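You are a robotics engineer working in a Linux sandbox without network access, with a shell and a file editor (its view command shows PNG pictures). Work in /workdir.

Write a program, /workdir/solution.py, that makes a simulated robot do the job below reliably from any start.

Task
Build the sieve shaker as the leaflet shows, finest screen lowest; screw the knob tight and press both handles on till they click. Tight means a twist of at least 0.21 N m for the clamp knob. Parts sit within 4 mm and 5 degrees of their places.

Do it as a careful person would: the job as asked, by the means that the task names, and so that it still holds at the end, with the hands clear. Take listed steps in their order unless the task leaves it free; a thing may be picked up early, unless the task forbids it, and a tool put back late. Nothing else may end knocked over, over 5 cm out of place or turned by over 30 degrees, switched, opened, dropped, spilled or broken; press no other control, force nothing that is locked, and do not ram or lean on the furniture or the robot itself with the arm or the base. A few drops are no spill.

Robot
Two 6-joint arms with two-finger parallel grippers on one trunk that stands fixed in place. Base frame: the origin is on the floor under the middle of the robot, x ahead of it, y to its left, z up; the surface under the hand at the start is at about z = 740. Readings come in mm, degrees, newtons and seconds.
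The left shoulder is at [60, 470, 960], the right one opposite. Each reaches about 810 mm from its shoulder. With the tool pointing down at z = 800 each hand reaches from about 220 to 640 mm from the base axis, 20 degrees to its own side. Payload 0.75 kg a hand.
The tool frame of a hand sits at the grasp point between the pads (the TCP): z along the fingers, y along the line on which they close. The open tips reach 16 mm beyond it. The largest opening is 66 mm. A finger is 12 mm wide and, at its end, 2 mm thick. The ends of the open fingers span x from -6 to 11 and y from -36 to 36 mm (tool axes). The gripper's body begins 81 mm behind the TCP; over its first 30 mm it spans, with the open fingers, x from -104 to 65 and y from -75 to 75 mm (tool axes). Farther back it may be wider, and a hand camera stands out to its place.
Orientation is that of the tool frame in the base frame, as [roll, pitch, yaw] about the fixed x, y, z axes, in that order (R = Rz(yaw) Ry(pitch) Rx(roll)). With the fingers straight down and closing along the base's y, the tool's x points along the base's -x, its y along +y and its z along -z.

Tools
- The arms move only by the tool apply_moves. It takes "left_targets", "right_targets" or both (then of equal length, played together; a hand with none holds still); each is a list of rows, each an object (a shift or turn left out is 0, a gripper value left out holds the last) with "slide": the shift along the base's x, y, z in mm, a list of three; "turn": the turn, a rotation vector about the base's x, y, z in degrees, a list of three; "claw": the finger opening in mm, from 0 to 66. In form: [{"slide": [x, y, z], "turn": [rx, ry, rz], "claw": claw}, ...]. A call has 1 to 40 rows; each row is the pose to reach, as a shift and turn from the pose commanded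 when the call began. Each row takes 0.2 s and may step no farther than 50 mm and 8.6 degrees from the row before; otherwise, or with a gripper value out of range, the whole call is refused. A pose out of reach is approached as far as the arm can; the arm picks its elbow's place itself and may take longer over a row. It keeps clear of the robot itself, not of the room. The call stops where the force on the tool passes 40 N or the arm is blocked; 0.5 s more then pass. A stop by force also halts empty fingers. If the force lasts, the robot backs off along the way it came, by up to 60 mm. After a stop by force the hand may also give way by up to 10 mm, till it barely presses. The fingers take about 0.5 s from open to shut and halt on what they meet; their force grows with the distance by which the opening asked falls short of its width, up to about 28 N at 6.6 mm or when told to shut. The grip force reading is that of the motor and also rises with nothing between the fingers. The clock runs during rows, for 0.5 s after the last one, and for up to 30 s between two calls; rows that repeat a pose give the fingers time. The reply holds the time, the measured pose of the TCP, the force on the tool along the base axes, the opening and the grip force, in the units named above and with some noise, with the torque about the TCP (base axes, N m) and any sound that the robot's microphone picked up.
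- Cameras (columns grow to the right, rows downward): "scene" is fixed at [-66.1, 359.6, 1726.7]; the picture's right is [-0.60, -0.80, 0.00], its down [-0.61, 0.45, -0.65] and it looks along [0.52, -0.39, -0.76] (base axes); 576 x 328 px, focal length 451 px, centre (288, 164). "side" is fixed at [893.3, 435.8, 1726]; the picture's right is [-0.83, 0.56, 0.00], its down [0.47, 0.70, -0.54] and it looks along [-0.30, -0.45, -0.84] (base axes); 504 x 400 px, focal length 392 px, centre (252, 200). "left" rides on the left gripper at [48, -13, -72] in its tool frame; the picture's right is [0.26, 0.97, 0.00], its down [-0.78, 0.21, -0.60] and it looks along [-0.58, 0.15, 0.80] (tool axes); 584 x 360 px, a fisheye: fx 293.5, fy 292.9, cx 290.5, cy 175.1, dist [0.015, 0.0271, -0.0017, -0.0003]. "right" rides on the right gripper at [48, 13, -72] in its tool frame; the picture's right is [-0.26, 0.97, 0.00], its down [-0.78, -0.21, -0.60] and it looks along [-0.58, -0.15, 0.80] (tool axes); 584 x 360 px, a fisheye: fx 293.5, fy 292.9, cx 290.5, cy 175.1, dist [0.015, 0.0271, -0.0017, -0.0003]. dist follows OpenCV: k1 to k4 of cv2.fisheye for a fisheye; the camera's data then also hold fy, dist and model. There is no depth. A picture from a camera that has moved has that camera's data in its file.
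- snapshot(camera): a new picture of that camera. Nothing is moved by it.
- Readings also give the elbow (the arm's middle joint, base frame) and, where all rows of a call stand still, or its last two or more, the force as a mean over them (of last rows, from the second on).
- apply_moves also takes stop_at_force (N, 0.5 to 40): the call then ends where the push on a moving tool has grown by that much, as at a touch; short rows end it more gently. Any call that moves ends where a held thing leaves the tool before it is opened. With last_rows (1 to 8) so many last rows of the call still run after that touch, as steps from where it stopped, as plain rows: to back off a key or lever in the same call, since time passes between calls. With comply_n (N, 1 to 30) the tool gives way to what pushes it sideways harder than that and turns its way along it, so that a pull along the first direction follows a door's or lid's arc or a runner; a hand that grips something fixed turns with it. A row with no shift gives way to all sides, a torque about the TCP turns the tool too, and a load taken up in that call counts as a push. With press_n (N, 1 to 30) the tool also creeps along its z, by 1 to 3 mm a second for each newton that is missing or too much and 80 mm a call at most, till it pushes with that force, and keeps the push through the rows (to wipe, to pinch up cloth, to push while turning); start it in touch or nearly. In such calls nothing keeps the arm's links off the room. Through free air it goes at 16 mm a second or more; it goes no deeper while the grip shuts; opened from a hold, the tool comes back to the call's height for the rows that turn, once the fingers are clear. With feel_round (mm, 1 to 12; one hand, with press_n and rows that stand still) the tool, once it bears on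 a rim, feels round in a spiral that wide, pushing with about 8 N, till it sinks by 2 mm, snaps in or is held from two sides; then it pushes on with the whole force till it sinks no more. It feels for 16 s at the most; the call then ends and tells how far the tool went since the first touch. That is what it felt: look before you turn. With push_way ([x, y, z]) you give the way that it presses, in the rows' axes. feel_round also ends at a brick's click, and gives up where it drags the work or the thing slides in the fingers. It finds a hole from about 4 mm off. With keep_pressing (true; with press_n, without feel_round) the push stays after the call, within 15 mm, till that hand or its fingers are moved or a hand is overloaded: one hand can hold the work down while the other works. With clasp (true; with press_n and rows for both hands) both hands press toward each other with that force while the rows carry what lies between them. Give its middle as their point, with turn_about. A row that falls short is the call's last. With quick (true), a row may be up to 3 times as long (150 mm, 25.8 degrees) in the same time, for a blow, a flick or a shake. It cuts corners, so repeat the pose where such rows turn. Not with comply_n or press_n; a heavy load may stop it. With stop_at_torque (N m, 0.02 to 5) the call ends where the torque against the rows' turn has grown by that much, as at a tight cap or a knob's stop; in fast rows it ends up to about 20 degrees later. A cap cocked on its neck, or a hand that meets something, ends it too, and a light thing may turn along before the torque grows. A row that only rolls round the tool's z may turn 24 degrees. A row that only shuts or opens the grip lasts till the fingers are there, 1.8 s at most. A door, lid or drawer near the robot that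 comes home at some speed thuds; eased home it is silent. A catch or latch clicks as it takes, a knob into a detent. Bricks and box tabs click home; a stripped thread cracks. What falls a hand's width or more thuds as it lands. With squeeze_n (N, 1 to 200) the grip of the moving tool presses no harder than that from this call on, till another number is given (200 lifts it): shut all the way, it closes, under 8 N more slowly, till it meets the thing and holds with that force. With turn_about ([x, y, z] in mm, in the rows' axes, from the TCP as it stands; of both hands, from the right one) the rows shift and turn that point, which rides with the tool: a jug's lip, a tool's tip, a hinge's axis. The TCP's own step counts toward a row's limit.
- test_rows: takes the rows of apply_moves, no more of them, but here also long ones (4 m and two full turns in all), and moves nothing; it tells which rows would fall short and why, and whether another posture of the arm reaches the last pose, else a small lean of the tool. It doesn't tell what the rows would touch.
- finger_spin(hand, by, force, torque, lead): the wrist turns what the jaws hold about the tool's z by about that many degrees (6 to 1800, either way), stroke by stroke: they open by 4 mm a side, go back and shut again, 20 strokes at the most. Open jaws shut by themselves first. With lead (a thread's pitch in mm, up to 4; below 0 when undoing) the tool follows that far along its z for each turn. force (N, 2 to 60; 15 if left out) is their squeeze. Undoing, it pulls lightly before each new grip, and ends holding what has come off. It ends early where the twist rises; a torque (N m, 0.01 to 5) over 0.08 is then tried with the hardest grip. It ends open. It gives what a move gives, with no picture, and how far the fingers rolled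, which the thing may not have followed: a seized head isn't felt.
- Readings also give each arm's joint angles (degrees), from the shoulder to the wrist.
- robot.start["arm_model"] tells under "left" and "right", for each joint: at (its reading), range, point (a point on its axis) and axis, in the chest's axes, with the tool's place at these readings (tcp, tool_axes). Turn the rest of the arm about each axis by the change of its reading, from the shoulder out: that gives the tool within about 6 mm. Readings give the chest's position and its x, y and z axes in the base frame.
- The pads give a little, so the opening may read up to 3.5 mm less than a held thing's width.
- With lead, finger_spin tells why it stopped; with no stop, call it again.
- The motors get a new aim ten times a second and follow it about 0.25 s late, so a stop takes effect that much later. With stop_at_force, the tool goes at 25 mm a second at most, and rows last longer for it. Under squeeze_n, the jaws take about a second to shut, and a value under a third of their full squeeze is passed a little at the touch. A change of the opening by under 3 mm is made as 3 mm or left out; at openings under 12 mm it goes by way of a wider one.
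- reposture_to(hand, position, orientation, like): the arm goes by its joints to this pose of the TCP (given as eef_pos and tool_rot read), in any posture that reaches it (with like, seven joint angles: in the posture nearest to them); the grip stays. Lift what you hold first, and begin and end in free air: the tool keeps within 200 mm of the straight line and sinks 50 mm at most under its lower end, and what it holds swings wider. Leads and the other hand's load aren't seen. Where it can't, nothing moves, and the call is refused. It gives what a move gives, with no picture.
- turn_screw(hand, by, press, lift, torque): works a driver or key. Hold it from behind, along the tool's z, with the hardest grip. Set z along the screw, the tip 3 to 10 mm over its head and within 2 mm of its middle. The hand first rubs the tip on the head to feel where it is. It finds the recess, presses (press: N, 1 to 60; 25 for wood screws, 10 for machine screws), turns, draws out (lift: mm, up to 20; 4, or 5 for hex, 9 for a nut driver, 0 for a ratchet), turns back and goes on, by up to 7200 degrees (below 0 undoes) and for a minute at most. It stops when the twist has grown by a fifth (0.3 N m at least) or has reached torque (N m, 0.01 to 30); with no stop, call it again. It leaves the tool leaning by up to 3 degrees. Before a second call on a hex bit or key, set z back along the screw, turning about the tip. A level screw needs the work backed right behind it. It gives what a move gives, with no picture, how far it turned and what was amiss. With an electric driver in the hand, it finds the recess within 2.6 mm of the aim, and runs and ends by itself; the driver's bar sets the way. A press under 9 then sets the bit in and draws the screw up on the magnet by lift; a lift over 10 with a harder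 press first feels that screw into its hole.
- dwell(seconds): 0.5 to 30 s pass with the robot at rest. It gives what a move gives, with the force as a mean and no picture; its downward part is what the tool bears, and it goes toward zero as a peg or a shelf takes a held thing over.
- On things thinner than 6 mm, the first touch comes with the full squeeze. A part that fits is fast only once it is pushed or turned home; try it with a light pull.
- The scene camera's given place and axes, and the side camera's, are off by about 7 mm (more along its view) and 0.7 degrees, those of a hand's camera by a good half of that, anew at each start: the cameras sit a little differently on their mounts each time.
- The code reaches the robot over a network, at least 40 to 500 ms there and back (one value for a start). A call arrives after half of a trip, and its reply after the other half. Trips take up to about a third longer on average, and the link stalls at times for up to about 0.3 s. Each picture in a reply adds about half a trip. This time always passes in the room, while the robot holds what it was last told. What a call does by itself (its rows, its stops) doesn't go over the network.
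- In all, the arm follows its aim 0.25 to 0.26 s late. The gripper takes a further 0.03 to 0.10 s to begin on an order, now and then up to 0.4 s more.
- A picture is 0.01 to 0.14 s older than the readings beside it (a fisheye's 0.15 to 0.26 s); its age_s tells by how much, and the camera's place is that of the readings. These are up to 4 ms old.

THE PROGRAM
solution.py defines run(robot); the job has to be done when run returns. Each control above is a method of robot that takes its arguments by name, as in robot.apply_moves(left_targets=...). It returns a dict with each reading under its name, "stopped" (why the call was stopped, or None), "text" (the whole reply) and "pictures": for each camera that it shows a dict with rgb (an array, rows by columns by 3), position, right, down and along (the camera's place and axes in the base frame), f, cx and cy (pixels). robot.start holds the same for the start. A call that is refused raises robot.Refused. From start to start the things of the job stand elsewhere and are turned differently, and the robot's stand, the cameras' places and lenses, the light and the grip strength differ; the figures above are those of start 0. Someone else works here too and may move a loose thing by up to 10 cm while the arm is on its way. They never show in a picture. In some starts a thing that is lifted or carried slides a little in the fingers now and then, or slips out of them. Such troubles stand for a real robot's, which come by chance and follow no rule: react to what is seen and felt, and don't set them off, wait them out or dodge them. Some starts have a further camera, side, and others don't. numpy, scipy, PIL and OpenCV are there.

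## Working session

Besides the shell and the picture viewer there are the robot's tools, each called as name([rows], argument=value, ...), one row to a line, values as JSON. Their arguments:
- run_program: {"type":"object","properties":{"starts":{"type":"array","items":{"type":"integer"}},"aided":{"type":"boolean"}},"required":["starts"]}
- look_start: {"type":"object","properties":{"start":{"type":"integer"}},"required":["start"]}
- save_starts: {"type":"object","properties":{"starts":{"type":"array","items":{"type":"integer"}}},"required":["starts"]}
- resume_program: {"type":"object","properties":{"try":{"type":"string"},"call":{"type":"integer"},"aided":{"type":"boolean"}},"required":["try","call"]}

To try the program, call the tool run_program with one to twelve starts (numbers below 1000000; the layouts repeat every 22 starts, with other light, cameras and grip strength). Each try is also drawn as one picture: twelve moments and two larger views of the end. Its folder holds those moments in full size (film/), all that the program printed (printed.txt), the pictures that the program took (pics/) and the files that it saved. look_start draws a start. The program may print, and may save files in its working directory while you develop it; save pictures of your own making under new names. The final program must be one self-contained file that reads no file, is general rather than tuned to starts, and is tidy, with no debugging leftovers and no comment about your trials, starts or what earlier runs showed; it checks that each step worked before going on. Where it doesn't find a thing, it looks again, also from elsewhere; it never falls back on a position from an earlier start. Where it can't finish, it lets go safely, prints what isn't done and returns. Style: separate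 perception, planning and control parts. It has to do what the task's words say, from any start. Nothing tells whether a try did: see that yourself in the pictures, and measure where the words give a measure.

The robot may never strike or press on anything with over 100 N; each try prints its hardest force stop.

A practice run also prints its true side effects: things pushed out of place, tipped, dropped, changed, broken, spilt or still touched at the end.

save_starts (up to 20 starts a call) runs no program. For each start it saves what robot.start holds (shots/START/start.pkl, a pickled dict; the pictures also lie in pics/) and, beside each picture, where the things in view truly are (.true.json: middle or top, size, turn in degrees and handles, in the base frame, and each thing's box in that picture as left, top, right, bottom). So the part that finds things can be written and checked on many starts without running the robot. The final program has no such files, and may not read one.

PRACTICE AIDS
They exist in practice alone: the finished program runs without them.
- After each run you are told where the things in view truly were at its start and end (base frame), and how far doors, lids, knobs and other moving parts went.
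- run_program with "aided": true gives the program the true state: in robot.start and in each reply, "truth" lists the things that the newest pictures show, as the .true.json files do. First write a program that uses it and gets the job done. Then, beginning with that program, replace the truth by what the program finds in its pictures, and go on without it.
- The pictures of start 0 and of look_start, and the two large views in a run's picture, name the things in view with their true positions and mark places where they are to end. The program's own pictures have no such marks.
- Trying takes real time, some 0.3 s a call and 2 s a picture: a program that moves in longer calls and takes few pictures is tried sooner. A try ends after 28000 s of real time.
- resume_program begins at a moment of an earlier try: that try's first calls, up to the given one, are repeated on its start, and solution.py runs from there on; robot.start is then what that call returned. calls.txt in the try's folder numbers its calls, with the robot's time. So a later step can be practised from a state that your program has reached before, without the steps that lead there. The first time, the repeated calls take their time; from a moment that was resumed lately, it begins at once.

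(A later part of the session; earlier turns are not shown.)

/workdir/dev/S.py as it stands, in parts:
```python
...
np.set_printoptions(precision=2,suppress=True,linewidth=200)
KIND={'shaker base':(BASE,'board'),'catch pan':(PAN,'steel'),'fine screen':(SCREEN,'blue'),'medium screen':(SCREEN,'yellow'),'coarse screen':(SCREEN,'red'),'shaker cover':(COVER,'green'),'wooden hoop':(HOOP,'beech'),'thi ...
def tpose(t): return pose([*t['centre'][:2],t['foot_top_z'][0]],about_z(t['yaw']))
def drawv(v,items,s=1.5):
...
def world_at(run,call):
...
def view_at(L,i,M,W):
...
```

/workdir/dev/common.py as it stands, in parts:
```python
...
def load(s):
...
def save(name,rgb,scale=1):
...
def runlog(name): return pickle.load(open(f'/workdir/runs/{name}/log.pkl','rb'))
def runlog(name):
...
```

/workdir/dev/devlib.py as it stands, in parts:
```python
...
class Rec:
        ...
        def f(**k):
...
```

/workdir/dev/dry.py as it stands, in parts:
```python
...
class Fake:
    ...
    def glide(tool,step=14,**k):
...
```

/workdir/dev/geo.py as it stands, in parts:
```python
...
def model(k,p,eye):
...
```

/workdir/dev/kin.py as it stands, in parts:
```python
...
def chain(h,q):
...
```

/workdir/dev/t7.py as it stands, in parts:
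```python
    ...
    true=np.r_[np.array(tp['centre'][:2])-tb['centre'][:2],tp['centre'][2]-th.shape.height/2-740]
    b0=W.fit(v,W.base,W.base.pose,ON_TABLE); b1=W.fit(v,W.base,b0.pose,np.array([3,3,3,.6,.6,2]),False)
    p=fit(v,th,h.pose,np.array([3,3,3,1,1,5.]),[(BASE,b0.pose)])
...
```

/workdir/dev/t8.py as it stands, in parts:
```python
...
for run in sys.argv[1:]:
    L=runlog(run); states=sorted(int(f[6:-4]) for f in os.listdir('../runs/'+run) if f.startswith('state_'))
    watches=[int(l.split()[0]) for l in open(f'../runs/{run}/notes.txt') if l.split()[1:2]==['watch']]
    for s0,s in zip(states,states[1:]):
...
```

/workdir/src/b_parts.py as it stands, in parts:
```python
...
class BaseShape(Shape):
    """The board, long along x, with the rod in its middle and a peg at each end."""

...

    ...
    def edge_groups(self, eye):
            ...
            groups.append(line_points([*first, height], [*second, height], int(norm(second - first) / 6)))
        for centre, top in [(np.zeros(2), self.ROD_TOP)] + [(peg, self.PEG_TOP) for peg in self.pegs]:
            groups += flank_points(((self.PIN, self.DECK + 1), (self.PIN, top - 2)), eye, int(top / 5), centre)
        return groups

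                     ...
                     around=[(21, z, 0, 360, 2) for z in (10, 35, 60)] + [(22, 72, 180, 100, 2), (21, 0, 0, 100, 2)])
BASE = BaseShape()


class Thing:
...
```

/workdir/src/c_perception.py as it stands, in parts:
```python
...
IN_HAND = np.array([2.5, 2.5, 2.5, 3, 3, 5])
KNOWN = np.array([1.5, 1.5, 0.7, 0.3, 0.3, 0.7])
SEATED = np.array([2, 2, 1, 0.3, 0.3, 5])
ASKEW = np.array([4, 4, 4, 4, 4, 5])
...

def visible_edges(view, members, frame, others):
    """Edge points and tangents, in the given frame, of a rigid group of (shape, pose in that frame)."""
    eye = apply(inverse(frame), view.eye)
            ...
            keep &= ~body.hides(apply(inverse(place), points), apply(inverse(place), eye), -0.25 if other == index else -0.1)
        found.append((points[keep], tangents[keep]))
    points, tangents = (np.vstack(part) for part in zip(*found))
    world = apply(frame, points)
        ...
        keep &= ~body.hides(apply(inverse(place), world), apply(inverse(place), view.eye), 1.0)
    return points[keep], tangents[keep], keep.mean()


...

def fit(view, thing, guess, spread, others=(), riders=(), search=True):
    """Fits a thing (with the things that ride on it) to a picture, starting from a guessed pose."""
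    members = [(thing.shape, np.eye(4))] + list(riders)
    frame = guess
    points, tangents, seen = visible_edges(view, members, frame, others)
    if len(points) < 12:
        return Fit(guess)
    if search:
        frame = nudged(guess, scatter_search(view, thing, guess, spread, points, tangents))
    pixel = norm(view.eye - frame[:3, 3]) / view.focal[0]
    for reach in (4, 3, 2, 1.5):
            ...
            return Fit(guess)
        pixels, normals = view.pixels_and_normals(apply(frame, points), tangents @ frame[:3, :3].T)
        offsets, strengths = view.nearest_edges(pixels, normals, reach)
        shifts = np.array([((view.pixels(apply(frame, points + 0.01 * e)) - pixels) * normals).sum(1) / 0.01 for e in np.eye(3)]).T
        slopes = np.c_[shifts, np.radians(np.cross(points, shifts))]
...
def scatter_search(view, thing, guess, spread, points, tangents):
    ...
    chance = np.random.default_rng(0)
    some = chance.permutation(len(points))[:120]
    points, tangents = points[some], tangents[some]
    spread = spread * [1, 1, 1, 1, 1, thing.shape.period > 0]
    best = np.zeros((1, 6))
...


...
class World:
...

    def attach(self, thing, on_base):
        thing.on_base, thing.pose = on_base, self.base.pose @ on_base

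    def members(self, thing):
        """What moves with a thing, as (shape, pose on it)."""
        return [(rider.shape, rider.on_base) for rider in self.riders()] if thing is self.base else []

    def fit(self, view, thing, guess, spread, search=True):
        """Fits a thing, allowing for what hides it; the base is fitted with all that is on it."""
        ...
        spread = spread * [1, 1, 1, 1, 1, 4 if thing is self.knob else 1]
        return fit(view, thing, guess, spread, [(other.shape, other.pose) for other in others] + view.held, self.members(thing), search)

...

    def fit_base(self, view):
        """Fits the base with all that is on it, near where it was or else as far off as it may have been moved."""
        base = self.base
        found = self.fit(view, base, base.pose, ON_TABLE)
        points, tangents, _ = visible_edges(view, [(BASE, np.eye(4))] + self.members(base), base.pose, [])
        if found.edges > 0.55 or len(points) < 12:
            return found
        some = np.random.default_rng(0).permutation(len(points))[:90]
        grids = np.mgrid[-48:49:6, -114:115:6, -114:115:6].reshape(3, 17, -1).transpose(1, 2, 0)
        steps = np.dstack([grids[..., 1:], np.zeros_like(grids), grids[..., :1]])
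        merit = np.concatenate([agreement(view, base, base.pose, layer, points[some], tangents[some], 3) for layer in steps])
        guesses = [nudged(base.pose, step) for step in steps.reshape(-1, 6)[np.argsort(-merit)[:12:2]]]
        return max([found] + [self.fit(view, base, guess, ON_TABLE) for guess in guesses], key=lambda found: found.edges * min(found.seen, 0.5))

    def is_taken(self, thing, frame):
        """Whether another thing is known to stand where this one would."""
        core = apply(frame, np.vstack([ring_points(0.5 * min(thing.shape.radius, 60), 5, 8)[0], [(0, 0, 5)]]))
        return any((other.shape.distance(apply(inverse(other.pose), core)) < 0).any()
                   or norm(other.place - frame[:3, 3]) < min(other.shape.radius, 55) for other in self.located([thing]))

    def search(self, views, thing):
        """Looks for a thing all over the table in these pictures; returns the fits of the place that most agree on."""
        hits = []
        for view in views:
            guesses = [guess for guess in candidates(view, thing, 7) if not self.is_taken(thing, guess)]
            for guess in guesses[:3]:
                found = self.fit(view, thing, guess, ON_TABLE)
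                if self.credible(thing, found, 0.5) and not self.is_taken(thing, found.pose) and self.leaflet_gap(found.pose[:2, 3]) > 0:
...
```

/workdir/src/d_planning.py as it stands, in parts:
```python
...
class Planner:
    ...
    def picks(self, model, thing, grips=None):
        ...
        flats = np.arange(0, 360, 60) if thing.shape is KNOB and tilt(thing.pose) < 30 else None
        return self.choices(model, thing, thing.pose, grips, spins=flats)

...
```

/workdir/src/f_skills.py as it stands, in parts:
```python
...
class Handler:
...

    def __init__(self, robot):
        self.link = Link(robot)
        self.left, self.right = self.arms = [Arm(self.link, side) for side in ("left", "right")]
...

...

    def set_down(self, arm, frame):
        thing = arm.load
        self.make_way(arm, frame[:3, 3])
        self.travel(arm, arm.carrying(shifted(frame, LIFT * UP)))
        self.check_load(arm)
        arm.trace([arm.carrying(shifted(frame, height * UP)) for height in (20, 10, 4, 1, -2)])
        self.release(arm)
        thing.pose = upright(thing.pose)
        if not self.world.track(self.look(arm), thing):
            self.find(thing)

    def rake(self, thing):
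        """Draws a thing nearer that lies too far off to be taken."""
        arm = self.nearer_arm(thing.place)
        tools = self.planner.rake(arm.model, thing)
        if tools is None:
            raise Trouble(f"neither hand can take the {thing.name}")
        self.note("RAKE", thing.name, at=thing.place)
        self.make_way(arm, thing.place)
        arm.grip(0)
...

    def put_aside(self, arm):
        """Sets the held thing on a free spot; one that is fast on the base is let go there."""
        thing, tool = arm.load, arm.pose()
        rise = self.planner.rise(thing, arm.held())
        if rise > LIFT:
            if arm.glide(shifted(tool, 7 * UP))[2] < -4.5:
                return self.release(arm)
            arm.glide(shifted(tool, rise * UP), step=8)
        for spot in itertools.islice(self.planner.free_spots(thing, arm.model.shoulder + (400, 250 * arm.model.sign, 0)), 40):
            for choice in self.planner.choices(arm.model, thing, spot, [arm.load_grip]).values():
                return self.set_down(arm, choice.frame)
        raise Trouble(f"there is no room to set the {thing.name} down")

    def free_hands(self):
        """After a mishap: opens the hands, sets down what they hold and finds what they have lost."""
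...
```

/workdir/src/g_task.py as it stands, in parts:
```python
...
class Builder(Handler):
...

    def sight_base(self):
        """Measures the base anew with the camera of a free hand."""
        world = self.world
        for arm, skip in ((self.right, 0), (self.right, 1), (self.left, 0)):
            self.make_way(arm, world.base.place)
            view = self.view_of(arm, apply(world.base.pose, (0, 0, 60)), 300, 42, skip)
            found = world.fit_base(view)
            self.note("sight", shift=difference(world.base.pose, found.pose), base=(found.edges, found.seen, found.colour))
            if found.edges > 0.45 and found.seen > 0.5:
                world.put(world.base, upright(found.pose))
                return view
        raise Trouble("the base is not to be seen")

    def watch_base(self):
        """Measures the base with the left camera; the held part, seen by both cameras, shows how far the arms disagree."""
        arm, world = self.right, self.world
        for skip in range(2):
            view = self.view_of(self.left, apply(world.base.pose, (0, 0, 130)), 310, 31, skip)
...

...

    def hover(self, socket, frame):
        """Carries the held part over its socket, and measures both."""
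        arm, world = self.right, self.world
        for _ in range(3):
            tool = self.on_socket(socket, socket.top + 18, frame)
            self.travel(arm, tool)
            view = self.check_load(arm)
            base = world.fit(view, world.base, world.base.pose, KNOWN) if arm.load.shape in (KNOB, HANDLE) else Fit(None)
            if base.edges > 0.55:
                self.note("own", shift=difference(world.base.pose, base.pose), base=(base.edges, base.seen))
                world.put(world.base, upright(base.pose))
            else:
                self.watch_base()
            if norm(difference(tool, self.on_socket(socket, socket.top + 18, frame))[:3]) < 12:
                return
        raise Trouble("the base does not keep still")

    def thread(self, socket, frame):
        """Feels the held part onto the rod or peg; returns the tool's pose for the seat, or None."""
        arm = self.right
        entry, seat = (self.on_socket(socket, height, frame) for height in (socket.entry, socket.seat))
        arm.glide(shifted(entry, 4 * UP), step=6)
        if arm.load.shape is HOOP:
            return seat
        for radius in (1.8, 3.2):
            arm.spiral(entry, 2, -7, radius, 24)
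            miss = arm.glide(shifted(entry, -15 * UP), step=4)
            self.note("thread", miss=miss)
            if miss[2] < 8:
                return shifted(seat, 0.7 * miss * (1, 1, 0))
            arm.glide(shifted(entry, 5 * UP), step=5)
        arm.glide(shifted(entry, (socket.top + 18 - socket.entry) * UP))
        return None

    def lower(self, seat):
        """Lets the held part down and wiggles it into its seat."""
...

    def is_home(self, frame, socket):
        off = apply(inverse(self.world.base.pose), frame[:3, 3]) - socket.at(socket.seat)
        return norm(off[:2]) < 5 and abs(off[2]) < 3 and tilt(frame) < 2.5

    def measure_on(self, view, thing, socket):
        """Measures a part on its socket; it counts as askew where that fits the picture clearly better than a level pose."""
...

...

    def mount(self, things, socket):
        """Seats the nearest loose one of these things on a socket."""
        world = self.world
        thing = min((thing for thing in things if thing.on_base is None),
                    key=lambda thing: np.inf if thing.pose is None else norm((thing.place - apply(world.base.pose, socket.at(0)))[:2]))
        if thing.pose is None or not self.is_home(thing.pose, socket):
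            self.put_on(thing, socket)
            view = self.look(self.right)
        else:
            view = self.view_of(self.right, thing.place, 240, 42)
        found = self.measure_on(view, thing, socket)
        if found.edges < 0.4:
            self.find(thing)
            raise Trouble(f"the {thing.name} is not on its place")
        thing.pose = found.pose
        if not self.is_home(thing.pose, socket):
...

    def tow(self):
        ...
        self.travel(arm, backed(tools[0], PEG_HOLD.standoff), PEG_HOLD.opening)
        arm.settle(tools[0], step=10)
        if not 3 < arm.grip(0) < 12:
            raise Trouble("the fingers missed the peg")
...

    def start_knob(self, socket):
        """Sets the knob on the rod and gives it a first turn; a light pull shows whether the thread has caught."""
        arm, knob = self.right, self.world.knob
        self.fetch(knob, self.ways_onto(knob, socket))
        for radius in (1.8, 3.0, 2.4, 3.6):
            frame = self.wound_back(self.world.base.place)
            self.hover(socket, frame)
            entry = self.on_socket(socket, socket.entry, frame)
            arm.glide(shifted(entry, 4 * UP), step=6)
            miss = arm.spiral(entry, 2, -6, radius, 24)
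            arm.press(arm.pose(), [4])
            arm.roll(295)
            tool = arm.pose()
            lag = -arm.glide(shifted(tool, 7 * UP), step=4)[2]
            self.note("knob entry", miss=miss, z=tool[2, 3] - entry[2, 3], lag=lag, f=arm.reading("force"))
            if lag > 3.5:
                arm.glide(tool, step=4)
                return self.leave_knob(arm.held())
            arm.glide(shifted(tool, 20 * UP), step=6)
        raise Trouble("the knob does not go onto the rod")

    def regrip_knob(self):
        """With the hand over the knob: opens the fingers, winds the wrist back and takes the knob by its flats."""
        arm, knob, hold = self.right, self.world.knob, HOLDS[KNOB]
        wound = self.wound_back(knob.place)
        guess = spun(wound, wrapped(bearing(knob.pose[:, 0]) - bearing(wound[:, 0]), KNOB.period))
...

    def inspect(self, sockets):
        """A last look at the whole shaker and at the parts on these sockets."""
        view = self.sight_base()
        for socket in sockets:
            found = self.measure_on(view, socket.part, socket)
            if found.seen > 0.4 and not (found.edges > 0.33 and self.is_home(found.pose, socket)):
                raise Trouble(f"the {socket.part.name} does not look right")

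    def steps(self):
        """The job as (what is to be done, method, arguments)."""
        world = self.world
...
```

```bash
cd /workdir/dev; cat > t9.py <<'E'
# board-only edges for right and wrong yaws
from S import *
import re,os
def board(W,v,frame):
    others=[(s,frame@p) for s,p in W.members(W.base)]+[(o.shape,o.pose) for o in W.located([W.base]+W.riders())]+v.held
    p,t,_=visible_edges(v,[(BASE,np.eye(4))],frame,others)
    if len(p)<5: return 0,len(p)
    return v.edgeness(*v.pixels_and_normals(apply(frame,p),t@frame[:3,:3].T),0).mean(),len(p)
for run in sys.argv[1:]:
    L=runlog(run); states=sorted(int(f[6:-4]) for f in os.listdir('../runs/'+run) if f.startswith('state_')); out=[]
    for l in open(f'../runs/{run}/notes.txt'):
        w=l.split()
        if w[1:2] and w[1] in('watch','sight','own'):
            i=int(w[0]); M,W=world_at(run,max(s for s in states if s<i)); v=view_at(L,i,M,W)
            tb=[t for k in range(i,i-30,-1) for t in L[k].get('truth',[]) if t['name']=='shaker base']
            if not tb: continue
            W.put(W.base,upright(tpose(tb[0])))
            b=W.fit(v,W.base,W.base.pose,np.array([5,5,2,.4,.4,5])); wr=[W.fit(v,W.base,spun(b.pose,a),np.array([5,5,2,.4,.4,5])) for a in(25,60,-40)]
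            out.append('%s%d e%.2f b%.2f/%d wrong %.2f/%.2f'%(w[1][0],len(W.riders()),b.edges,*board(W,v,b.pose),max(x.edges for x in wr),max(board(W,v,x.pose)[0] for x in wr)))
    print(run,' | '.join(out))
E
time python t9.py 020_start0 020_start2 020_start3 020_start5 019_start4 019_start3 019_start6
```

```text
020_start0 w0 e0.67 b0.67/207 wrong 0.54/0.54 | w1 e0.61 b0.60/185 wrong 0.48/0.34 | s1 e0.46 b0.50/185 wrong 0.42/0.34 | s1 e0.46 b0.54/189 wrong 0.37/0.24 | s1 e0.47 b0.47/197 wrong 0.39/0.38 | s1 e0.45 b0.41/185 wrong 0.37/0.26 | s1 e0.47 b0.54/188 wrong 0.36/0.24 | s1 e0.44 b0.46/198 wrong 0.42/0.37 | s1 e0.45 b0.43/187 wrong 0.41/0.34 | s1 e0.45 b0.55/189 wrong 0.36/0.25 | s1 e0.49 b0.57/193 wrong 0.37/0.23 | s1 e0.46 b0.46/184 wrong 0.38/0.28 | s1 e0.48 b0.56/188 wrong 0.37/0.26 | s1 e0.45 b0.44/198 wrong 0.44/0.42
020_start2 w0 e0.58 b0.58/196 wrong 0.45/0.45 | w1 e0.56 b0.54/181 wrong 0.41/0.22 | w2 e0.65 b0.51/161 wrong 0.56/0.26 | w3 e0.67 b0.50/134 wrong 0.60/0.15 | w4 e0.71 b0.57/108 wrong 0.67/0.29 | w5 e0.67 b0.56/118 wrong 0.63/0.21 | w6 e0.69 b0.59/107 wrong 0.64/0.15 | w7 e0.70 b0.61/100 wrong 0.66/0.16 | w8 e0.74 b0.70/79 wrong 0.70/0.26 | s9 e0.76 b0.72/106 wrong 0.69/0.14 | o9 e0.66 b0.70/23 wrong 0.66/0.07 | w9 e0.63 b0.58/128 wrong 0.57/0.17 | s10 e0.72 b0.73/55 wrong 0.68/0.10 | o10 e0.49 b0.62/90 wrong 0.42/0.09 | s10 e0.72 b0.74/57 wrong 0.66/0.13 | o10 e0.50 b0.65/97 wrong 0.40/0.07 | s10 e0.71 b0.73/58 wrong 0.66/0.12 | o10 e0.50 b0.67/112 wrong 0.41/0.10 | s11 e0.71 b0.72/57 wrong 0.65/0.13 | s11 e0.72 b0.73/59 wrong 0.65/0.13 | s11 e0.72 b0.75/57 wrong 0.66/0.12 | s11 e0.72 b0.73/57 wrong 0.67/0.16
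020_start3 w0 e0.57 b0.57/210 wrong 0.57/0.57 | w1 e0.55 b0.53/185 wrong 0.40/0.21 | w2 e0.65 b0.50/169 wrong 0.58/0.26 | w3 e0.66 b0.52/140 wrong 0.59/0.19 | w4 e0.70 b0.59/132 wrong 0.60/0.18 | w5 e0.67 b0.53/114 wrong 0.62/0.15 | w6 e0.70 b0.59/113 wrong 0.63/0.15 | w7 e0.72 b0.59/96 wrong 0.70/0.19 | w8 e0.74 b0.66/84 wrong 0.71/0.22 | w8 e0.73 b0.68/84 wrong 0.70/0.21 | s8 e0.76 b0.71/108 wrong 0.71/0.11 | s8 e0.76 b0.69/107 wrong 0.70/0.09 | s8 e0.76 b0.68/106 wrong 0.71/0.15 | s8 e0.76 b0.72/106 wrong 0.70/0.10
020_start5 w0 e0.61 b0.61/205 wrong 0.46/0.46 | s0 e0.62 b0.62/207 wrong 0.62/0.62 | w0 e0.59 b0.59/203 wrong 0.53/0.53 | s0 e0.63 b0.63/208 wrong 0.46/0.46 | w1 e0.56 b0.55/185 wrong 0.42/0.25 | w2 e0.66 b0.53/171 wrong 0.59/0.32 | w3 e0.67 b0.49/135 wrong 0.61/0.20 | s3 e0.59 b0.58/154 wrong 0.53/0.28 | s3 e0.55 b0.57/132 wrong 0.49/0.26 | s3 e0.51 b0.47/162 wrong 0.47/0.22 | s3 e0.60 b0.62/152 wrong 0.54/0.38 | s3 e0.55 b0.57/135 wrong 0.52/0.23 | s3 e0.54 b0.46/163 wrong 0.53/0.39 | s3 e0.59 b0.56/154 wrong 0.52/0.30 | s3 e0.56 b0.57/135 wrong 0.53/0.24 | s3 e0.55 b0.52/162 wrong 0.48/0.22 | s3 e0.57 b0.57/154 wrong 0.52/0.28 | s3 e0.56 b0.57/136 wrong 0.49/0.23 | s3 e0.56 b0.52/161 wrong 0.48/0.24
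019_start4 w0 e0.61 b0.61/198 wrong 0.47/0.47 | w1 e0.56 b0.55/172 wrong 0.50/0.41 | w2 e0.66 b0.53/151 wrong 0.58/0.26 | w3 e0.67 b0.50/126 wrong 0.62/0.19 | w4 e0.70 b0.55/111 wrong 0.65/0.24 | w5 e0.68 b0.58/111 wrong 0.62/0.23 | w6 e0.70 b0.59/94 wrong 0.67/0.20 | w7 e0.70 b0.60/95 wrong 0.67/0.21 | w8 e0.72 b0.64/81 wrong 0.69/0.23 | s9 e0.75 b0.68/114 wrong 0.68/0.13 | o9 e0.60 b0.74/26 wrong 0.58/0.16 | o9 e0.61 b0.75/26 wrong 0.59/0.11 | s10 e0.74 b0.68/112 wrong 0.70/0.11 | o10 e0.54 b0.45/31 wrong 0.51/0.14 | o11 e0.49 b0.57/31 wrong 0.46/0.18
019_start3 w0 e0.59 b0.59/202 wrong 0.45/0.45 | w1 e0.54 b0.53/176 wrong 0.50/0.44 | w2 e0.64 b0.48/154 wrong 0.56/0.19 | w3 e0.66 b0.48/130 wrong 0.61/0.20 | w4 e0.71 b0.55/115 wrong 0.66/0.20 | w5 e0.69 b0.57/116 wrong 0.66/0.23 | w6 e0.72 b0.57/98 wrong 0.68/0.19 | w7 e0.71 b0.60/98 wrong 0.69/0.21 | w8 e0.73 b0.68/84 wrong 0.70/0.20 | s9 e0.74 b0.66/113 wrong 0.67/0.10
019_start6 w0 e0.65 b0.65/199 wrong 0.52/0.52 | w1 e0.59 b0.60/174 wrong 0.52/0.46 | w2 e0.68 b0.55/152 wrong 0.59/0.28 | w3 e0.68 b0.56/129 wrong 0.62/0.20 | w4 e0.73 b0.59/112 wrong 0.66/0.24 | w5 e0.70 b0.59/113 wrong 0.64/0.17 | w6 e0.72 b0.61/96 wrong 0.69/0.23 | w7 e0.71 b0.62/96 wrong 0.68/0.22 | w8 e0.74 b0.71/82 wrong 0.71/0.25 | s9 e0.75 b0.71/110 wrong 0.68/0.13
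real	0m42.819s
user	0m42.850s
sys	0m0.160s
```

```bash
cd /workdir/dev; cat > t10.py <<'E'
from S import *
run='020_start3'; L=runlog(run); M,W=world_at(run,224); P=Planner(W)
for i in range(246,258):
    print(i,L[i]['call'],L[i].get('right_eef_pos'),L[i].get('right_tool_rot'),[ (t['centre'],t['tilt']) for t in L[i].get('truth',[]) if 'washer' in t['name']])
t=[t for r in L[250:] for t in r.get('truth',[]) if 'washer' in t['name']][-1]
W.washer.pose=tpose(t); print(W.base.place,bearing(W.base.pose[:,0]),W.washer.place,[ (h.place) for h in W.handles],W.knob.place)
print('picks',{k:round(v.cost,1) for k,v in P.picks(M['right'],W.washer).items()})
print('mounts',{k:round(v.cost,1) for k,v in P.mounts(M['right'],W.washer,Socket(175)).items()})
print('picksL',{k:round(v.cost,1) for k,v in P.picks(M['left'],W.washer).items()})
E
python t10.py
```

```text
246 apply_moves [563.5, -117.8, 971.6] [-177.6, 39.9, -141.0] [([571.0, -117.0, 953.0], 32)]
247 snapshot None None [([571.0, -117.0, 953.0], 32)]
248 apply_moves [433.9, -232.8, 799.8] [-174.0, 65.5, 178.8] [([450.0, -246.0, 785.0], 7)]
249 snapshot None None [([450.0, -246.0, 785.0], 7)]
250 apply_moves [431.2, -228.1, 771.1] [-177.3, 69.9, 176.4] [([449.0, -242.0, 759.0], 3)]
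251 apply_moves [431.1, -228.2, 771.0] [-177.1, 69.8, 176.5] [([449.0, -242.0, 758.0], 3)]
252 apply_moves [431.0, -228.4, 770.7] [-177.3, 69.6, 176.2] [([438.0, -244.0, 745.0], 0)]
253 apply_moves [365.7, -218.2, 795.7] [-177.1, 69.9, 176.4] [([438.0, -244.0, 745.0], 0)]
254 snapshot None None [([438.0, -244.0, 745.0], 0)]
255 apply_moves [365.7, -218.2, 796.0] [-177.1, 69.9, 176.4] [([438.0, -244.0, 745.0], 0)]
256 apply_moves [443.5, -204.1, 948.2] [-177.2, 19.5, -132.0] [([438.0, -244.0, 745.0], 0)]
257 snapshot None None [([438.0, -244.0, 745.0], 0)]
[ 566.29 -116.61  740.  ] -88.56674119309754 [ 438. -244.  740.] [array([489.39,  90.89, 740.04]), array([ 529.05, -292.77,  739.93])] [ 452.92 -156.23  740.02]
picks {(38, 0): np.float64(14.5), (45, 0): np.float64(14.4), (30, 0): np.float64(15.8), (20, 0): np.float64(15.7)}
mounts {(38, 0): np.float64(2.8), (45, 0): np.float64(3.5), (30, 0): np.float64(3.8), (20, 0): np.float64(5.7)}
picksL {}
```

```bash
cd /workdir/dev; cat >> t10.py <<'E'
print(L[255]['args'])
v=view_at(L,254,M,W); W.washer.pose=pose((447,-243,740)); f=W.fit(v,W.washer,W.washer.pose,BEFORE_HAND); print(f.pose[:3,3],f.edges,f.colour,f.seen)
save('a',drawv(v,[(WASHER,f.pose,(255,0,0))]))
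for x in (430,434,438,442,446):
  W.washer.pose=pose((x,-244,740)); print(x,'picks',{k:round(float(v.cost),1) for k,v in P.picks(M['right'],W.washer).items()})
E
python t10.py | tail -8 | cut -c1-300; sed -n 250,262p ../runs/020_start3/calls.txt | cut -c1-200
```

```text
picksL {}
{'left_targets': [{'slide': [-5.63086478468756, 16.14323915097809, 7.372866270629629], 'turn': [0.05484708558269226, 0.3831257321977376, 2.219012433396533]}, {'slide': [-12.592194793925785, 34.55298236227685, 6.321836541817902], 'turn': [0.663233150762254, 1.3810897139419522, 4.46027750394771]}, {'s
[ 436.57 -240.72  738.81] 0.5749571 0.9121860263534473 1.0
430 picks {(38, 0): 14.5, (45, 0): 14.4, (30, 0): 15.8, (20, 0): 15.7}
434 picks {(38, 0): 14.5, (45, 0): 14.4, (30, 0): 15.8, (20, 0): 15.7}
438 picks {(38, 0): 14.5, (45, 0): 14.4, (30, 0): 15.8, (20, 0): 15.7}
442 picks {(38, 0): 14.5, (45, 0): 14.4, (30, 0): 15.7, (20, 0): 15.7}
446 picks {(38, 0): 14.5, (45, 0): 14.4, (30, 0): 15.7, (20, 0): 15.7}
250 541.9 s apply_moves
251 542.7 s apply_moves
252 544.0 s apply_moves
253 546.0 s apply_moves
254 546.1 s snapshot
255 550.0 s apply_moves
256 556.5 s apply_moves
257 556.6 s snapshot
258 558.7 s apply_moves
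259 558.8 s snapshot
260 561.1 s apply_moves
261 561.2 s snapshot
262 563.2 s apply_moves
```

View /workdir/v/a.png

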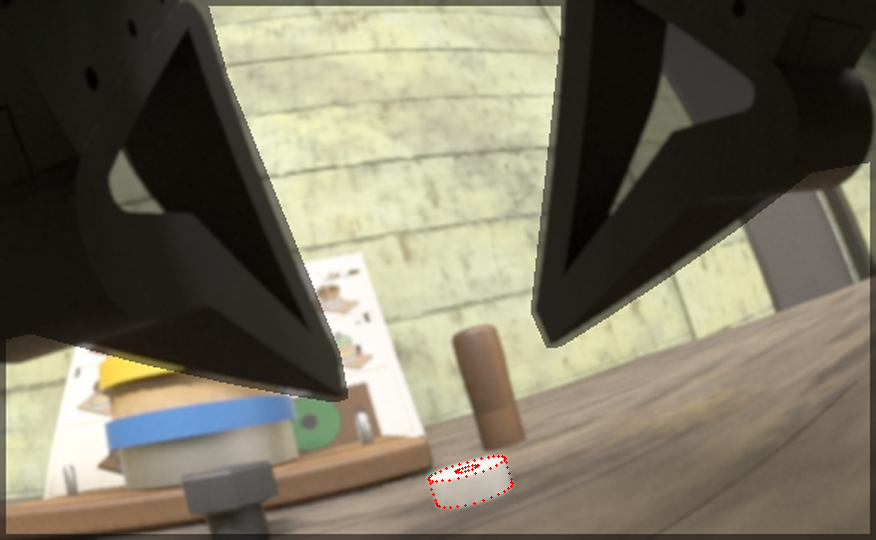

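```bash
cd /workdir; awk '/== state washer/{f=1} f' runs/019_start4/notes.txt | grep -v tight | cut -c1-170 | head -60; awk '/== state washer/{f=1} f' runs/020_start2/notes.txt | grep -v "tight" | cut -c1-170 | head -22
```

```text
256 == state washer t=626
264 load d=(-0.20 -0.55 0.88 -0.16 0.04 -0.03) e=(0.75 0.70) w=25.70
273 peg w=7.70
274 towed miss=(-1.63 22.8 0.70) f=(8.4 6.5 -0.70)
279 sight shift=(0.43 4.9 0.22 0.09 0.16 -2.64) base=(0.75 0.99 0.23)
279 == state tow t=684
287 load d=(-0.83 -1.44 -5.3 -0.18 2.30 0.45) e=(0.69 0.68) w=31.00
287 own shift=(-0.09 1.10 -0.52 0.17 0.15 -0.19) base=(0.78 0.52)
289 knob entry miss=(-0.44 0.28 4.3)
292 load d=(0.05 -0.19 -1.54 -0.87 -0.12 -0.30) e=(0.68 0.69) w=31.00
292 own shift=(0.38 -0.60 -0.39 0.22 0.05 -0.14) base=(0.78 0.54)
294 knob entry miss=(-0.48 0.72 3.1)
300 regrip d=(0.52 1.90 -0.39 -0.05 0.04 -0.05) e=0.77 z=930.97
307 regrip d=(0.31 0.40 -0.28 -0.01 -0.03 0.04) e=0.78 z=929.69
314 regrip d=(0.27 -0.00 0.04 -0.06 -0.03 0.12) e=0.78 z=928.73
321 regrip d=(0.41 -1.61 -0.32 0.05 0.07 0.19) e=0.75 z=927.41
334 regrip d=(0.15 -0.42 0.04 0.03 0.10 -0.10) e=0.74 z=926.45
349 regrip d=(-1.93 0.58 0.16 0.01 -0.14 0.24) e=0.78 z=925.61
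363 regrip d=(0.38 0.70 0.01 -0.07 -0.01 0.30) e=0.73 z=924.62
376 == state screw_knob t=849
378 sight shift=(1.95 -0.77 0.34 0.09 -0.22 -5.2) base=(0.74 0.99 0.14)
378 == state sight_base t=854
387 load d=(-0.23 0.66 -0.29 0.23 0.18 0.02) e=(0.53 0.70) w=25.90
387 own shift=(-1.69 -0.57 -0.92 -0.04 -0.12 -0.01) base=(0.72 0.39)
390 thread miss=(-0.00 -0.14 0.82) miss2=(-0.04 0.13 1.65)
391 seat miss=(0.27 0.09 4.8) tilt=0.52
395 check off=(-0.60 -1.35 0.42) tilt=0.98 p=(0.66 1.00 0.34)
398 press f=(-0.30 -0.50 11.7) m=(-0.52 -0.36 -0.78)
399 press f=(-5.0 -2.10 13.3) m=(-1.83 1.25 -1.45)
400 # heard: snap
400 press f=(0.60 0.00 17.2) m=(-0.59 -0.25 -1.92)
402 == state mount_handle t=918
410 load d=(0.07 0.71 0.89 0.02 -0.36 -0.04) e=(0.56 0.72) w=25.70
410 own shift=(1.41 0.43 -0.97 -0.10 0.04 0.44) base=(0.74 0.33)
413 thread miss=(0.74 0.22 0.67) miss2=(0.67 0.07 1.83)
414 seat miss=(2.36 0.48 7.1) tilt=0.70
418 check off=(1.74 -0.35 0.24) tilt=0.69 p=(0.58 0.87 0.34)
421 press f=(1.50 -0.20 11.6) m=(-0.18 -0.36 -0.34)
422 # heard: snap
422 press f=(-0.70 -1.40 14.1) m=(-0.60 -0.45 -1.37)
424 == state mount_handle t=974
243 == state washer t=556
250 towed miss=(-1.88 28.3 -0.42) left=(0.49 10.4 -0.69) f=(-6.5 9.4 4.2)
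255 sight shift=(-0.51 -2.23 -0.58 0.03 0.30 2.29) base=(0.76 0.98 0.33)
257 approach knob right (0, 0) d=(-0.76 1.17 -0.18)
263 load d=(-0.35 -1.06 1.37 -0.70 1.02 0.19) e=(0.62 0.59) w=31.60
263 own shift=(0.57 1.34 -0.16 0.20 0.15 0.22) base=(0.74 0.61)
268 knob entry miss=(-0.36 0.09 3.3) z=-2.98 lag=2.38 f=(-10.4 -2.40 -14.0)
272 load d=(-0.01 -0.40 -0.47 -0.74 0.70 -0.52) e=(0.64 0.63) w=31.50
274 watch shift=(9.2 -2.31 -12.5) base=(0.56 1.00) part=(0.40 0.32) mis=(2.23 0.75 1.07)
279 knob entry miss=(-3.2 6.5 2.70) z=-3.51 lag=6.28 f=(-5.9 -1.10 -13.7)
284 regrip d=(-2.08 0.24 -1.54 -0.03 -0.09 -0.14) e=0.74 z=930.02
299 regrip d=(-1.39 -0.46 -0.23 -0.01 0.05 0.77) e=0.76 z=928.99
315 regrip d=(-0.33 -1.07 -0.54 0.05 -0.01 0.48) e=0.75 z=927.77
330 regrip d=(0.07 -1.16 -0.34 0.05 0.01 0.06) e=0.75 z=926.78
345 regrip d=(-1.16 -0.72 -0.36 -0.00 0.09 0.12) e=0.75 z=925.57
361 regrip d=(-1.11 -0.95 0.60 0.05 0.07 0.42) e=0.74 z=924.61
372 == state knob t=780
374 sight shift=(0.05 -5.2 0.20 0.16 -0.02 4.6) base=(0.63 0.99 -0.01)
374 == state a look at the pegs t=783
377 approach handle right (45, 0) d=(1.36 1.66 0.16)
383 load d=(-0.36 1.09 1.26 -0.01 0.39 0.04) e=(0.54 0.69) w=25.40
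383 own shift=(-0.07 1.12 0.03 -0.04 0.10 0.24) base=(0.60 0.37)
```

```bash
cd /workdir; cp -r src old/src_ctx4; cat > /tmp/ed.py <<'E'
import re
def sub(f,a,b,n=1):
    p='/workdir/src/'+f; s=open(p).read(); assert s.count(a)>=1,(f,a[:60]); assert n==0 or s.count(a)==n,(f,a[:60],s.count(a)); open(p,'w').write(s.replace(a,b))
def fn(f,name,new,indent=4):
    """replace a def (method if indent=4) by new text"""
    p='/workdir/src/'+f; s=open(p).read(); pad=' '*indent
    m=list(re.finditer(r'^(%s@\w+\n)?%sdef %s\(.*?(?=^\n*(?: {0,%d}\S)|\Z)'%(pad,pad,name,indent),s,re.S|re.M)); 
    assert len(m)==1,(name,len(m)); m=m[0]
    open(p,'w').write(s[:m.start()]+new.strip('\n')+('\n' if new.strip() else '')+s[m.end():])
E
cat > /tmp/e1.py <<'E'
import sys; sys.path.insert(0,'/tmp')
from ed import *
# ---- parts
sub('b_parts.py','''        for centre, top in [(np.zeros(2), self.ROD_TOP)] + [(peg, self.PEG_TOP) for peg in self.pegs]:
            groups += flank_points(((self.PIN, self.DECK + 1), (self.PIN, top - 2)), eye, int(top / 5), centre)
''','''        for peg in self.pegs:
            groups += flank_points(((self.PIN, self.DECK + 1), (self.PIN, self.PEG_TOP - 2)), eye, 7, peg)
''')
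sub('b_parts.py','''    """The board, long along x, with the rod in its middle and a peg at each end."""''','''    """The board, long along x, with the rod in its middle and a peg at each end; the rod's edges are ROD's."""''')
sub('b_parts.py','''BASE = BaseShape()
''','''BASE = BaseShape()
ROD = Shape(rings=[], walls=[((BASE.PIN, BASE.DECK + 1), (BASE.PIN, BASE.ROD_TOP - 2))], solids=BASE.solids, skin=[], around=[])
''')
# ---- perception
f='c_perception.py'
sub(f,'KNOWN = np.array([1.5, 1.5, 0.7, 0.3, 0.3, 0.7])\nSEATED = np.array([2, 2, 1, 0.3, 0.3, 5])','KNOWN = np.array([4, 4, 3, 0.5, 0.5, 2])\nSEATED = np.array([2, 2, 3, 0.3, 0.3, 5])')
sub(f,'def visible_edges(view, members, frame, others):','Edges = collections.namedtuple("Edges", "points tangents own seen")\n\n\ndef visible_edges(view, members, frame, others):')
sub(f,'''"""Edge points and tangents, in the given frame, of a rigid group of (shape, pose in that frame)."""''','''"""The edges, in the given frame, of a rigid group of (shape, pose in that frame); `own` marks the first member's."""''')
sub(f,'''        found.append((points[keep], tangents[keep]))
    points, tangents = (np.vstack(part) for part in zip(*found))''','''        found.append((points[keep], tangents[keep], np.full(keep.sum(), index == 0)))
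    points, tangents, own = (np.concatenate(part) for part in zip(*found))''')
sub(f,'''    return points[keep], tangents[keep], keep.mean()
''','''    return Edges(points[keep], tangents[keep], own[keep], keep.mean())


def thinned(edges, count):
    """So many points with their tangents, half of them the first member's where it has enough."""
    order = np.random.default_rng(0).permutation(len(edges.points))
    own, rest = order[edges.own[order]], order[~edges.own[order]]
    some = np.r_[own[:count // 2], rest, own[count // 2:]][:count]
    return edges.points[some], edges.tangents[some]
''')
sub(f,'''    points, tangents, seen = visible_edges(view, members, frame, others)
    if len(points) < 12:
        return Fit(guess)
    if search:
        frame = nudged(guess, scatter_search(view, thing, guess, spread, points, tangents))
''','''    edges = visible_edges(view, members, frame, others)
    if len(edges.points) < 12:
        return Fit(guess)
    frame = nudged(guess, scatter_search(view, thing, guess, spread, *thinned(edges, 120)))
''')
sub(f,'''    frame = guess
    edges = visible_edges(view, members, frame, others)''','''    edges = visible_edges(view, members, guess, others)''')
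sub(f,'others=(), riders=(), search=True):','others=(), riders=()):')
sub(f,'''        points, tangents, seen = visible_edges(view, members, frame, others)''','''        points, tangents, own, seen = visible_edges(view, members, frame, others)''')
sub(f,'''    pixels, normals = view.pixels_and_normals(apply(frame, points), tangents @ frame[:3, :3].T)
    colour = colour_match(view, thing, frame[None, :3, 3], frame[:3, :3])[0]
    return Fit(frame, view.edgeness(pixels, normals, 0).mean(), colour, seen,''','''    clarity = view.edgeness(*view.pixels_and_normals(apply(frame, points), tangents @ frame[:3, :3].T), 0)
    clarity = min(clarity.mean(), clarity[own].mean() if own.sum() >= 20 else 1)
    colour = colour_match(view, thing, frame[None, :3, 3], frame[:3, :3])[0]
    return Fit(frame, clarity, colour, seen,''')
sub(f,'''    some = chance.permutation(len(points))[:120]
    points, tangents = points[some], tangents[some]
''','')
sub(f,'''return [(rider.shape, rider.on_base) for rider in self.riders()] if thing is self.base else []''','''return [(ROD, np.eye(4))] + [(rider.shape, rider.on_base) for rider in self.riders()] if thing is self.base else []''')
sub(f,'def fit(self, view, thing, guess, spread, search=True):','def fit(self, view, thing, guess, spread):')
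sub(f,'self.members(thing), search)','self.members(thing))')
sub(f,'''    def attach(self''','''    def stand_base(self, frame, anchor=(0, 0, 0)):
        """Stands the base upright, keeping this point of it where a measured pose has it."""
        level = upright(frame)
        self.put(self.base, shifted(level, apply(frame, anchor) - apply(level, anchor)))

    def attach(self''')
fn(f,'fit_base','''
    def fit_base(self, view):
        """Fits the base with all that is on it, near where it was or else as far off as it may have been moved."""
        base, level = self.base, upright(self.base.pose)
        fits = [self.fit(view, base, level, BEFORE_HAND)]
        if fits[0].edges < 0.48:
            steps, guesses = np.mgrid[-114:115:6, -114:115:6, :1, :1, :1, :1].reshape(6, -1).T, []
            for guess in (spun(level, angle) for angle in range(-90, 90, 6)):
                edges = visible_edges(view, [(BASE, np.eye(4))] + self.members(base), guess, [])
                if len(edges.points) >= 12:
                    merit = agreement(view, base, guess, steps, *thinned(edges, 90), 3)
                    guesses.append((merit.max(), nudged(guess, steps[merit.argmax()])))
            fits += [self.fit(view, base, guess, BEFORE_HAND) for _, guess in sorted(guesses, key=lambda pair: -pair[0])[:5]]
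        return max(fits, key=lambda found: found.edges * min(found.seen, 0.5))

    def fit_seated(self, view, thing, seat):
        """Fits the base and a part near its seat in one picture; the part is askew where that fits clearly better."""
        guess = pose(seat, upright(inverse(self.base.pose) @ thing.pose)[:3, :3])
        base = self.fit(view, self.base, self.base.pose, KNOWN)
        if base.edges < 0.43 or base.seen < 0.1:
            return Fit(None)
        self.stand_base(base.pose, seat)
        level, askew = (self.fit(view, thing, base.pose @ guess, spread) for spread in (SEATED, ASKEW))
        found = askew if askew.edges > level.edges + 0.05 else level
        found.pose = self.base.pose @ inverse(base.pose) @ found.pose
        return found
''')
# ---- planning
sub('d_planning.py','''        return self.choices(model, thing, thing.pose, grips, spins=flats)''','''        return self.choices(model, thing, upright(thing.pose) if thing.stands else thing.pose, grips, spins=flats)''')
# ---- skills
f='f_skills.py'
fn(f,'set_down','''
    def set_down(self, arm, frame):
        """Stands the held thing on the table; one that has swivelled far in the fingers is left to tip back by itself."""
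        thing = arm.load
        planned = HOLDS[thing.shape].tool(frame, arm.load_grip)
        self.make_way(arm, frame[:3, 3])
        self.travel(arm, shifted(planned, (LIFT + thing.shape.radius * np.sin(np.radians(tilt(planned @ arm.load_pose)))) * UP))
        self.check_load(arm)
        level = arm.carrying(pose(frame[:3, 3], upright(arm.held())[:3, :3]))
        tool = blend(planned, level, min(1, 8 / max(norm(difference(planned, level)[3:]), 1)))
        resting = tool @ arm.load_pose
        tool = shifted(tool, frame[:3, 3] - resting[:3, 3] + thing.shape.radius * np.sin(np.radians(tilt(resting))) * UP)
        arm.glide(shifted(tool, 20 * UP))
        arm.trace([shifted(tool, height * UP) for height in (10, 4, 1, -2)])
        self.release(arm)
        thing.pose = upright(thing.pose)
        if not self.world.track(self.look(arm), thing):
            self.find(thing)
''')
fn(f,'put_aside','''
    def put_aside(self, arm):
        """Sets the held thing on a free spot; a handle that may be fast on its peg is let go there."""
        thing = arm.load
        rise = self.planner.rise(thing, arm.held())
        if thing.shape is HANDLE and rise > LIFT + 12:
            return self.release(arm)
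        if rise > LIFT:
            arm.glide(shifted(arm.pose(), rise * UP), step=8)
        for spot in itertools.islice(self.planner.free_spots(thing, arm.model.shoulder + (400, 250 * arm.model.sign, 0)), 40):
            for choice in self.planner.choices(arm.model, thing, spot, [arm.load_grip]).values():
                return self.set_down(arm, choice.frame)
        raise Trouble(f"there is no room to set the {thing.name} down")
''')
# ---- task
f='g_task.py'
sub(f,'''
    def __init__(self, robot):''','''    RIM_BIAS = 1.0  # by how much the watching camera takes a held part for farther off than it is
    HOVER = 18.0

    def __init__(self, robot):''')
fn(f,'sight_base','''
    def sight_base(self):
        """Measures the base anew with the camera of a free hand."""
        world = self.world
        for arm, skip in ((self.right, 0), (self.right, 1), (self.left, 0)):
            self.make_way(arm, world.base.place)
            view = self.view_of(arm, apply(world.base.pose, (0, 0, 60)), 300, 42, skip)
            found = world.fit_base(view)
            self.note("sight", shift=difference(world.base.pose, found.pose), base=(found.edges, found.seen, found.colour))
            if found.edges > 0.4 and found.seen > 0.33:
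                world.put(world.base, upright(found.pose))
                return view
        raise Trouble("the base is not to be seen")

    def watching_view(self, skip=0):
        return self.view_of(self.left, apply(self.world.base.pose, (0, 0, 130)), 310, 31, skip)
''')
fn(f,'watch_base','''
    def watch_base(self, socket):
        """Measures the base with the left camera; the held part, seen by both cameras, shows how far the arms disagree."""
        arm, world = self.right, self.world
        for skip in range(2):
            view = self.watching_view(skip)
            base = world.fit_base(view)
            part = fit(view, arm.load, arm.held(), np.array([3, 3, 3, 1, 1, 5]), [(BASE, base.pose)])
            self.note("watch", shift=difference(world.base.pose, base.pose)[[0, 1, 2, 5]], base=(base.edges, base.seen), part=(part.edges, part.seen), mis=arm.held()[:3, 3] - part.pose[:3, 3])
            mismatch = np.median(self.mismatches or [np.zeros(3)], 0)
            if part.edges > 0.5 and part.seen > 0.33:
                mismatch = (arm.held() - part.pose)[:3, 3] + self.RIM_BIAS * direction(bearing(part.pose[:3, 3] - view.eye))
                self.mismatches.append(mismatch)
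            if base.edges > 0.4 and base.seen > 0.4:
                return world.stand_base(shifted(base.pose, mismatch), socket.at(socket.top))
        raise Trouble("the base is not to be seen")
''')
fn(f,'hover','''
    def hover(self, socket, frame):
        """Carries the held part over its socket and measures both; past a small part the hand's own camera sees the base."""
        arm, world = self.right, self.world
        small = arm.load.shape.radius < 30
        for number in range(4):
            tool = self.on_socket(socket, socket.top + self.HOVER, frame)
            self.travel(arm, tool)
            view = self.check_load(arm)
            base = world.fit(view, world.base, world.base.pose, KNOWN) if small else Fit(world.base.pose)
            self.note("own", shift=difference(world.base.pose, base.pose), base=(base.edges, base.seen)) if small else 0
            if base.edges > 0.42:
                world.stand_base(base.pose, socket.at(socket.top))
            else:
                self.watch_base(socket)
                if small and not number:
                    continue
            if norm(difference(tool, self.on_socket(socket, socket.top + self.HOVER, frame))[:3]) < 12:
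                return
        raise Trouble("the base does not keep still")
''')
fn(f,'thread','''
    def thread(self, socket, frame):
        """Feels the held part onto the rod or peg; returns the tool's pose for the seat, or None."""
        arm = self.right
        entry, seat = (self.on_socket(socket, height, frame) for height in (socket.entry, socket.seat))
        arm.glide(shifted(entry, 4 * UP), step=6)
        if arm.load.shape is HOOP:
            return seat
        for radius in (1.8, 3.2):
            arm.spiral(entry, 2, -6, radius, 24)
            miss = arm.glide(shifted(entry, -11 * UP), step=4)
            self.note("thread", miss=miss)
            if miss[2] < 5.5:
                return shifted(seat, 0.7 * miss * (1, 1, 0))
            arm.glide(shifted(entry, 5 * UP), step=5)
        arm.glide(self.on_socket(socket, socket.top + self.HOVER, frame))
        return None
''')
fn(f,'is_home','''
    def is_home(self, frame, socket):
        off = apply(inverse(self.world.base.pose), frame[:3, 3]) - socket.at(socket.seat)
        return norm(off[:2]) < 4 and abs(off[2]) < 2.6 and tilt(frame) < 2.5
''')
fn(f,'measure_on','''
    def check_seat(self, thing, socket, view):
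        """Makes sure that a part sits on its socket: in this picture, or else in two from the left hand."""
        best = Fit(None)
        for view in itertools.chain([view], map(self.watching_view, range(2))):
            found = self.world.fit_seated(view, thing, socket.at(socket.seat))
            self.note("check", thing.name, off=found.edges and apply(inverse(self.world.base.pose), found.pose[:3, 3]) - socket.at(socket.seat), tilt=found.edges and tilt(found.pose), e=(found.edges, found.seen))
            if found.edges > 0.48 and self.is_home(found.pose, socket):
                return
            best = max(best, found, key=lambda found: found.edges)
        thing.on_base = None
        if best.edges > 0.55:
            thing.pose = best.pose
            raise Trouble(f"the {thing.name} sits askew")
        self.sight_base()
        self.find(thing)
        raise Trouble(f"the {thing.name} is not on its place")
''')
fn(f,'mount','''
    def mount(self, things, socket):
        """Seats the nearest loose one of these things on a socket."""
        world = self.world
        thing = min((thing for thing in things if thing.on_base is None),
                    key=lambda thing: np.inf if thing.pose is None else norm((thing.place - apply(world.base.pose, socket.at(0)))[:2]))
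        if thing.pose is None or not self.is_home(thing.pose, socket):
            self.put_on(thing, socket)
            view = self.look(self.right)
        else:
            view = self.view_of(self.right, thing.place, 240, 42)
        self.check_seat(thing, socket, view)
        world.attach(thing, pose(socket.at(socket.seat)))
        socket.part = thing
''')
sub(f,'''        arm.settle(tools[0], step=10)
''','''        base = world.fit_base(self.look(arm))
        if base.edges > 0.42:
            world.stand_base(base.pose, apply(inverse(world.base.pose), peg + BASE.PEG_TOP * UP))
        shift = planner.near_peg(arm.model) - peg
        self.note("peg", shift=shift, base=(base.edges, base.seen))
        if norm(shift) > 12:
            return
        peg, tools = peg + shift, [shifted(tool, shift) for tool in tools]
        arm.settle(tools[0], step=10)
''')
fn(f,'start_knob','''
    def start_knob(self, socket):
        """Sets the knob on the rod and gives it a first turn; it has caught if it ends lower than it rests on the rod's tip."""
        arm, knob = self.right, self.world.knob
        self.fetch(knob, self.ways_onto(knob, socket))
        for radius in (1.8, 3.0, 2.4, 3.6):
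            frame = self.wound_back(self.world.base.place)
            self.hover(socket, frame)
            entry = self.on_socket(socket, socket.entry, frame)
            beside = shifted(entry, 6.5 * entry[:3, 1])
            arm.glide(shifted(beside, 4 * UP), step=6)
            on_tip = arm.glide(shifted(beside, -4 * UP), step=3)[2] - 4
            arm.trace([shifted(beside, 4 * UP), shifted(entry, 4 * UP)])
            miss = arm.spiral(entry, on_tip + 2, on_tip - 6, radius, 24)
            arm.press(arm.pose(), [4])
            self.leave_knob(arm.held())
            arm.roll(295)
            self.note("knob entry", miss=miss, on_tip=on_tip, z=arm.pose()[2, 3] - entry[2, 3], f=arm.reading("force"))
            if arm.pose()[2, 3] < entry[2, 3] + on_tip - 1.8:
                return self.leave_knob(arm.held())
            arm.roll(-310)
            arm.load, knob.pose, knob.on_base = knob, None, None
            arm.glide(shifted(arm.pose(), self.HOVER * UP), step=6)
        raise Trouble("the knob does not go onto the rod")
''')
fn(f,'inspect','''
    def inspect(self, sockets):
        """A last look at the whole shaker and at the parts on these sockets."""
        view = self.sight_base()
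        for socket in sockets:
            found = self.world.fit_seated(view, socket.part, socket.at(socket.seat))
            self.note("last", socket.part.name, off=found.edges and apply(inverse(self.world.base.pose), found.pose[:3, 3]) - socket.at(socket.seat), e=(found.edges, found.seen))
            if found.seen > 0.4 and not (found.edges > 0.33 and self.is_home(found.pose, socket)):
                raise Trouble(f"the {socket.part.name} does not look right")
''')
E
python /tmp/e1.py && cd dev && sed -i 's/,np.array(\[3,3,3,.6,.6,2\]),False)/,np.array([3,3,3,.6,.6,2]))/' t7.py && grep -n "def \|^class" ../src/g_task.py | head -50; cat t5.py | head -30
```

```text
5:class Builder(Handler):
12:    def __init__(self, robot):
16:    def sight_base(self):
29:    def watching_view(self, skip=0):
32:    def watch_base(self, socket):
48:    def on_socket(self, socket, height, frame):
52:    def hover(self, socket, frame):
72:    def thread(self, socket, frame):
89:    def lower(self, seat):
98:    def is_home(self, frame, socket):
102:    def check_seat(self, thing, socket, view):
119:    def ways_onto(self, thing, socket):
127:    def put_on(self, thing, socket):
140:    def mount(self, things, socket):
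154:    def tow(self):
185:    def wound_back(self, place):
189:    def leave_knob(self, frame):
195:    def start_knob(self, socket):
219:    def regrip_knob(self):
239:    def tighten(self):
253:    def stroke(self):
262:    def screw_knob(self, socket):
277:    def press_home(self, socket):
300:    def inspect(self, sockets):
309:    def steps(self):
323:    def attempt(self, step, *arguments):
337:    def withdraw(self):
346:def run(robot):
from S import *
def trace(run,c0,src,a,b,side='right'):
    L=runlog(run); St=pickle.load(open(f'/workdir/runs/{src}/state_{c0}.pkl','rb'))['arms'][side=='right']; m=ArmModel(side); m.error=St['error']; aim=St['aim']; print('trim',St['trim'])
    for i in range(c0+1,b):
        r=L[i]; rows=r['args'].get(side+'_targets')
        if not rows: continue
        aim=pose(aim[:3,3]+rows[-1]['slide'],turn(rows[-1]['turn'])@aim[:3,:3])
        P=pose(r[side+'_eef_pos'],Rotation.from_euler('xyz',r[side+'_tool_rot'],degrees=True).as_matrix()); q=m.read_joints(P); qa=m.read_joints(aim)
        if i>=a: print(i,len(rows),'aim-q',qa-q,'+sag',(qa-q+Arm.SAG*m.weight_torques(q))[1:5],'z %.1f'%m.true_pose(q)[2,3],'aimz %.1f'%aim[2,3],r[side+'_force'])
trace('016_start1',333,'016_start1',340,353)
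trace('017_start1',350,'016_start1',351,366)
```

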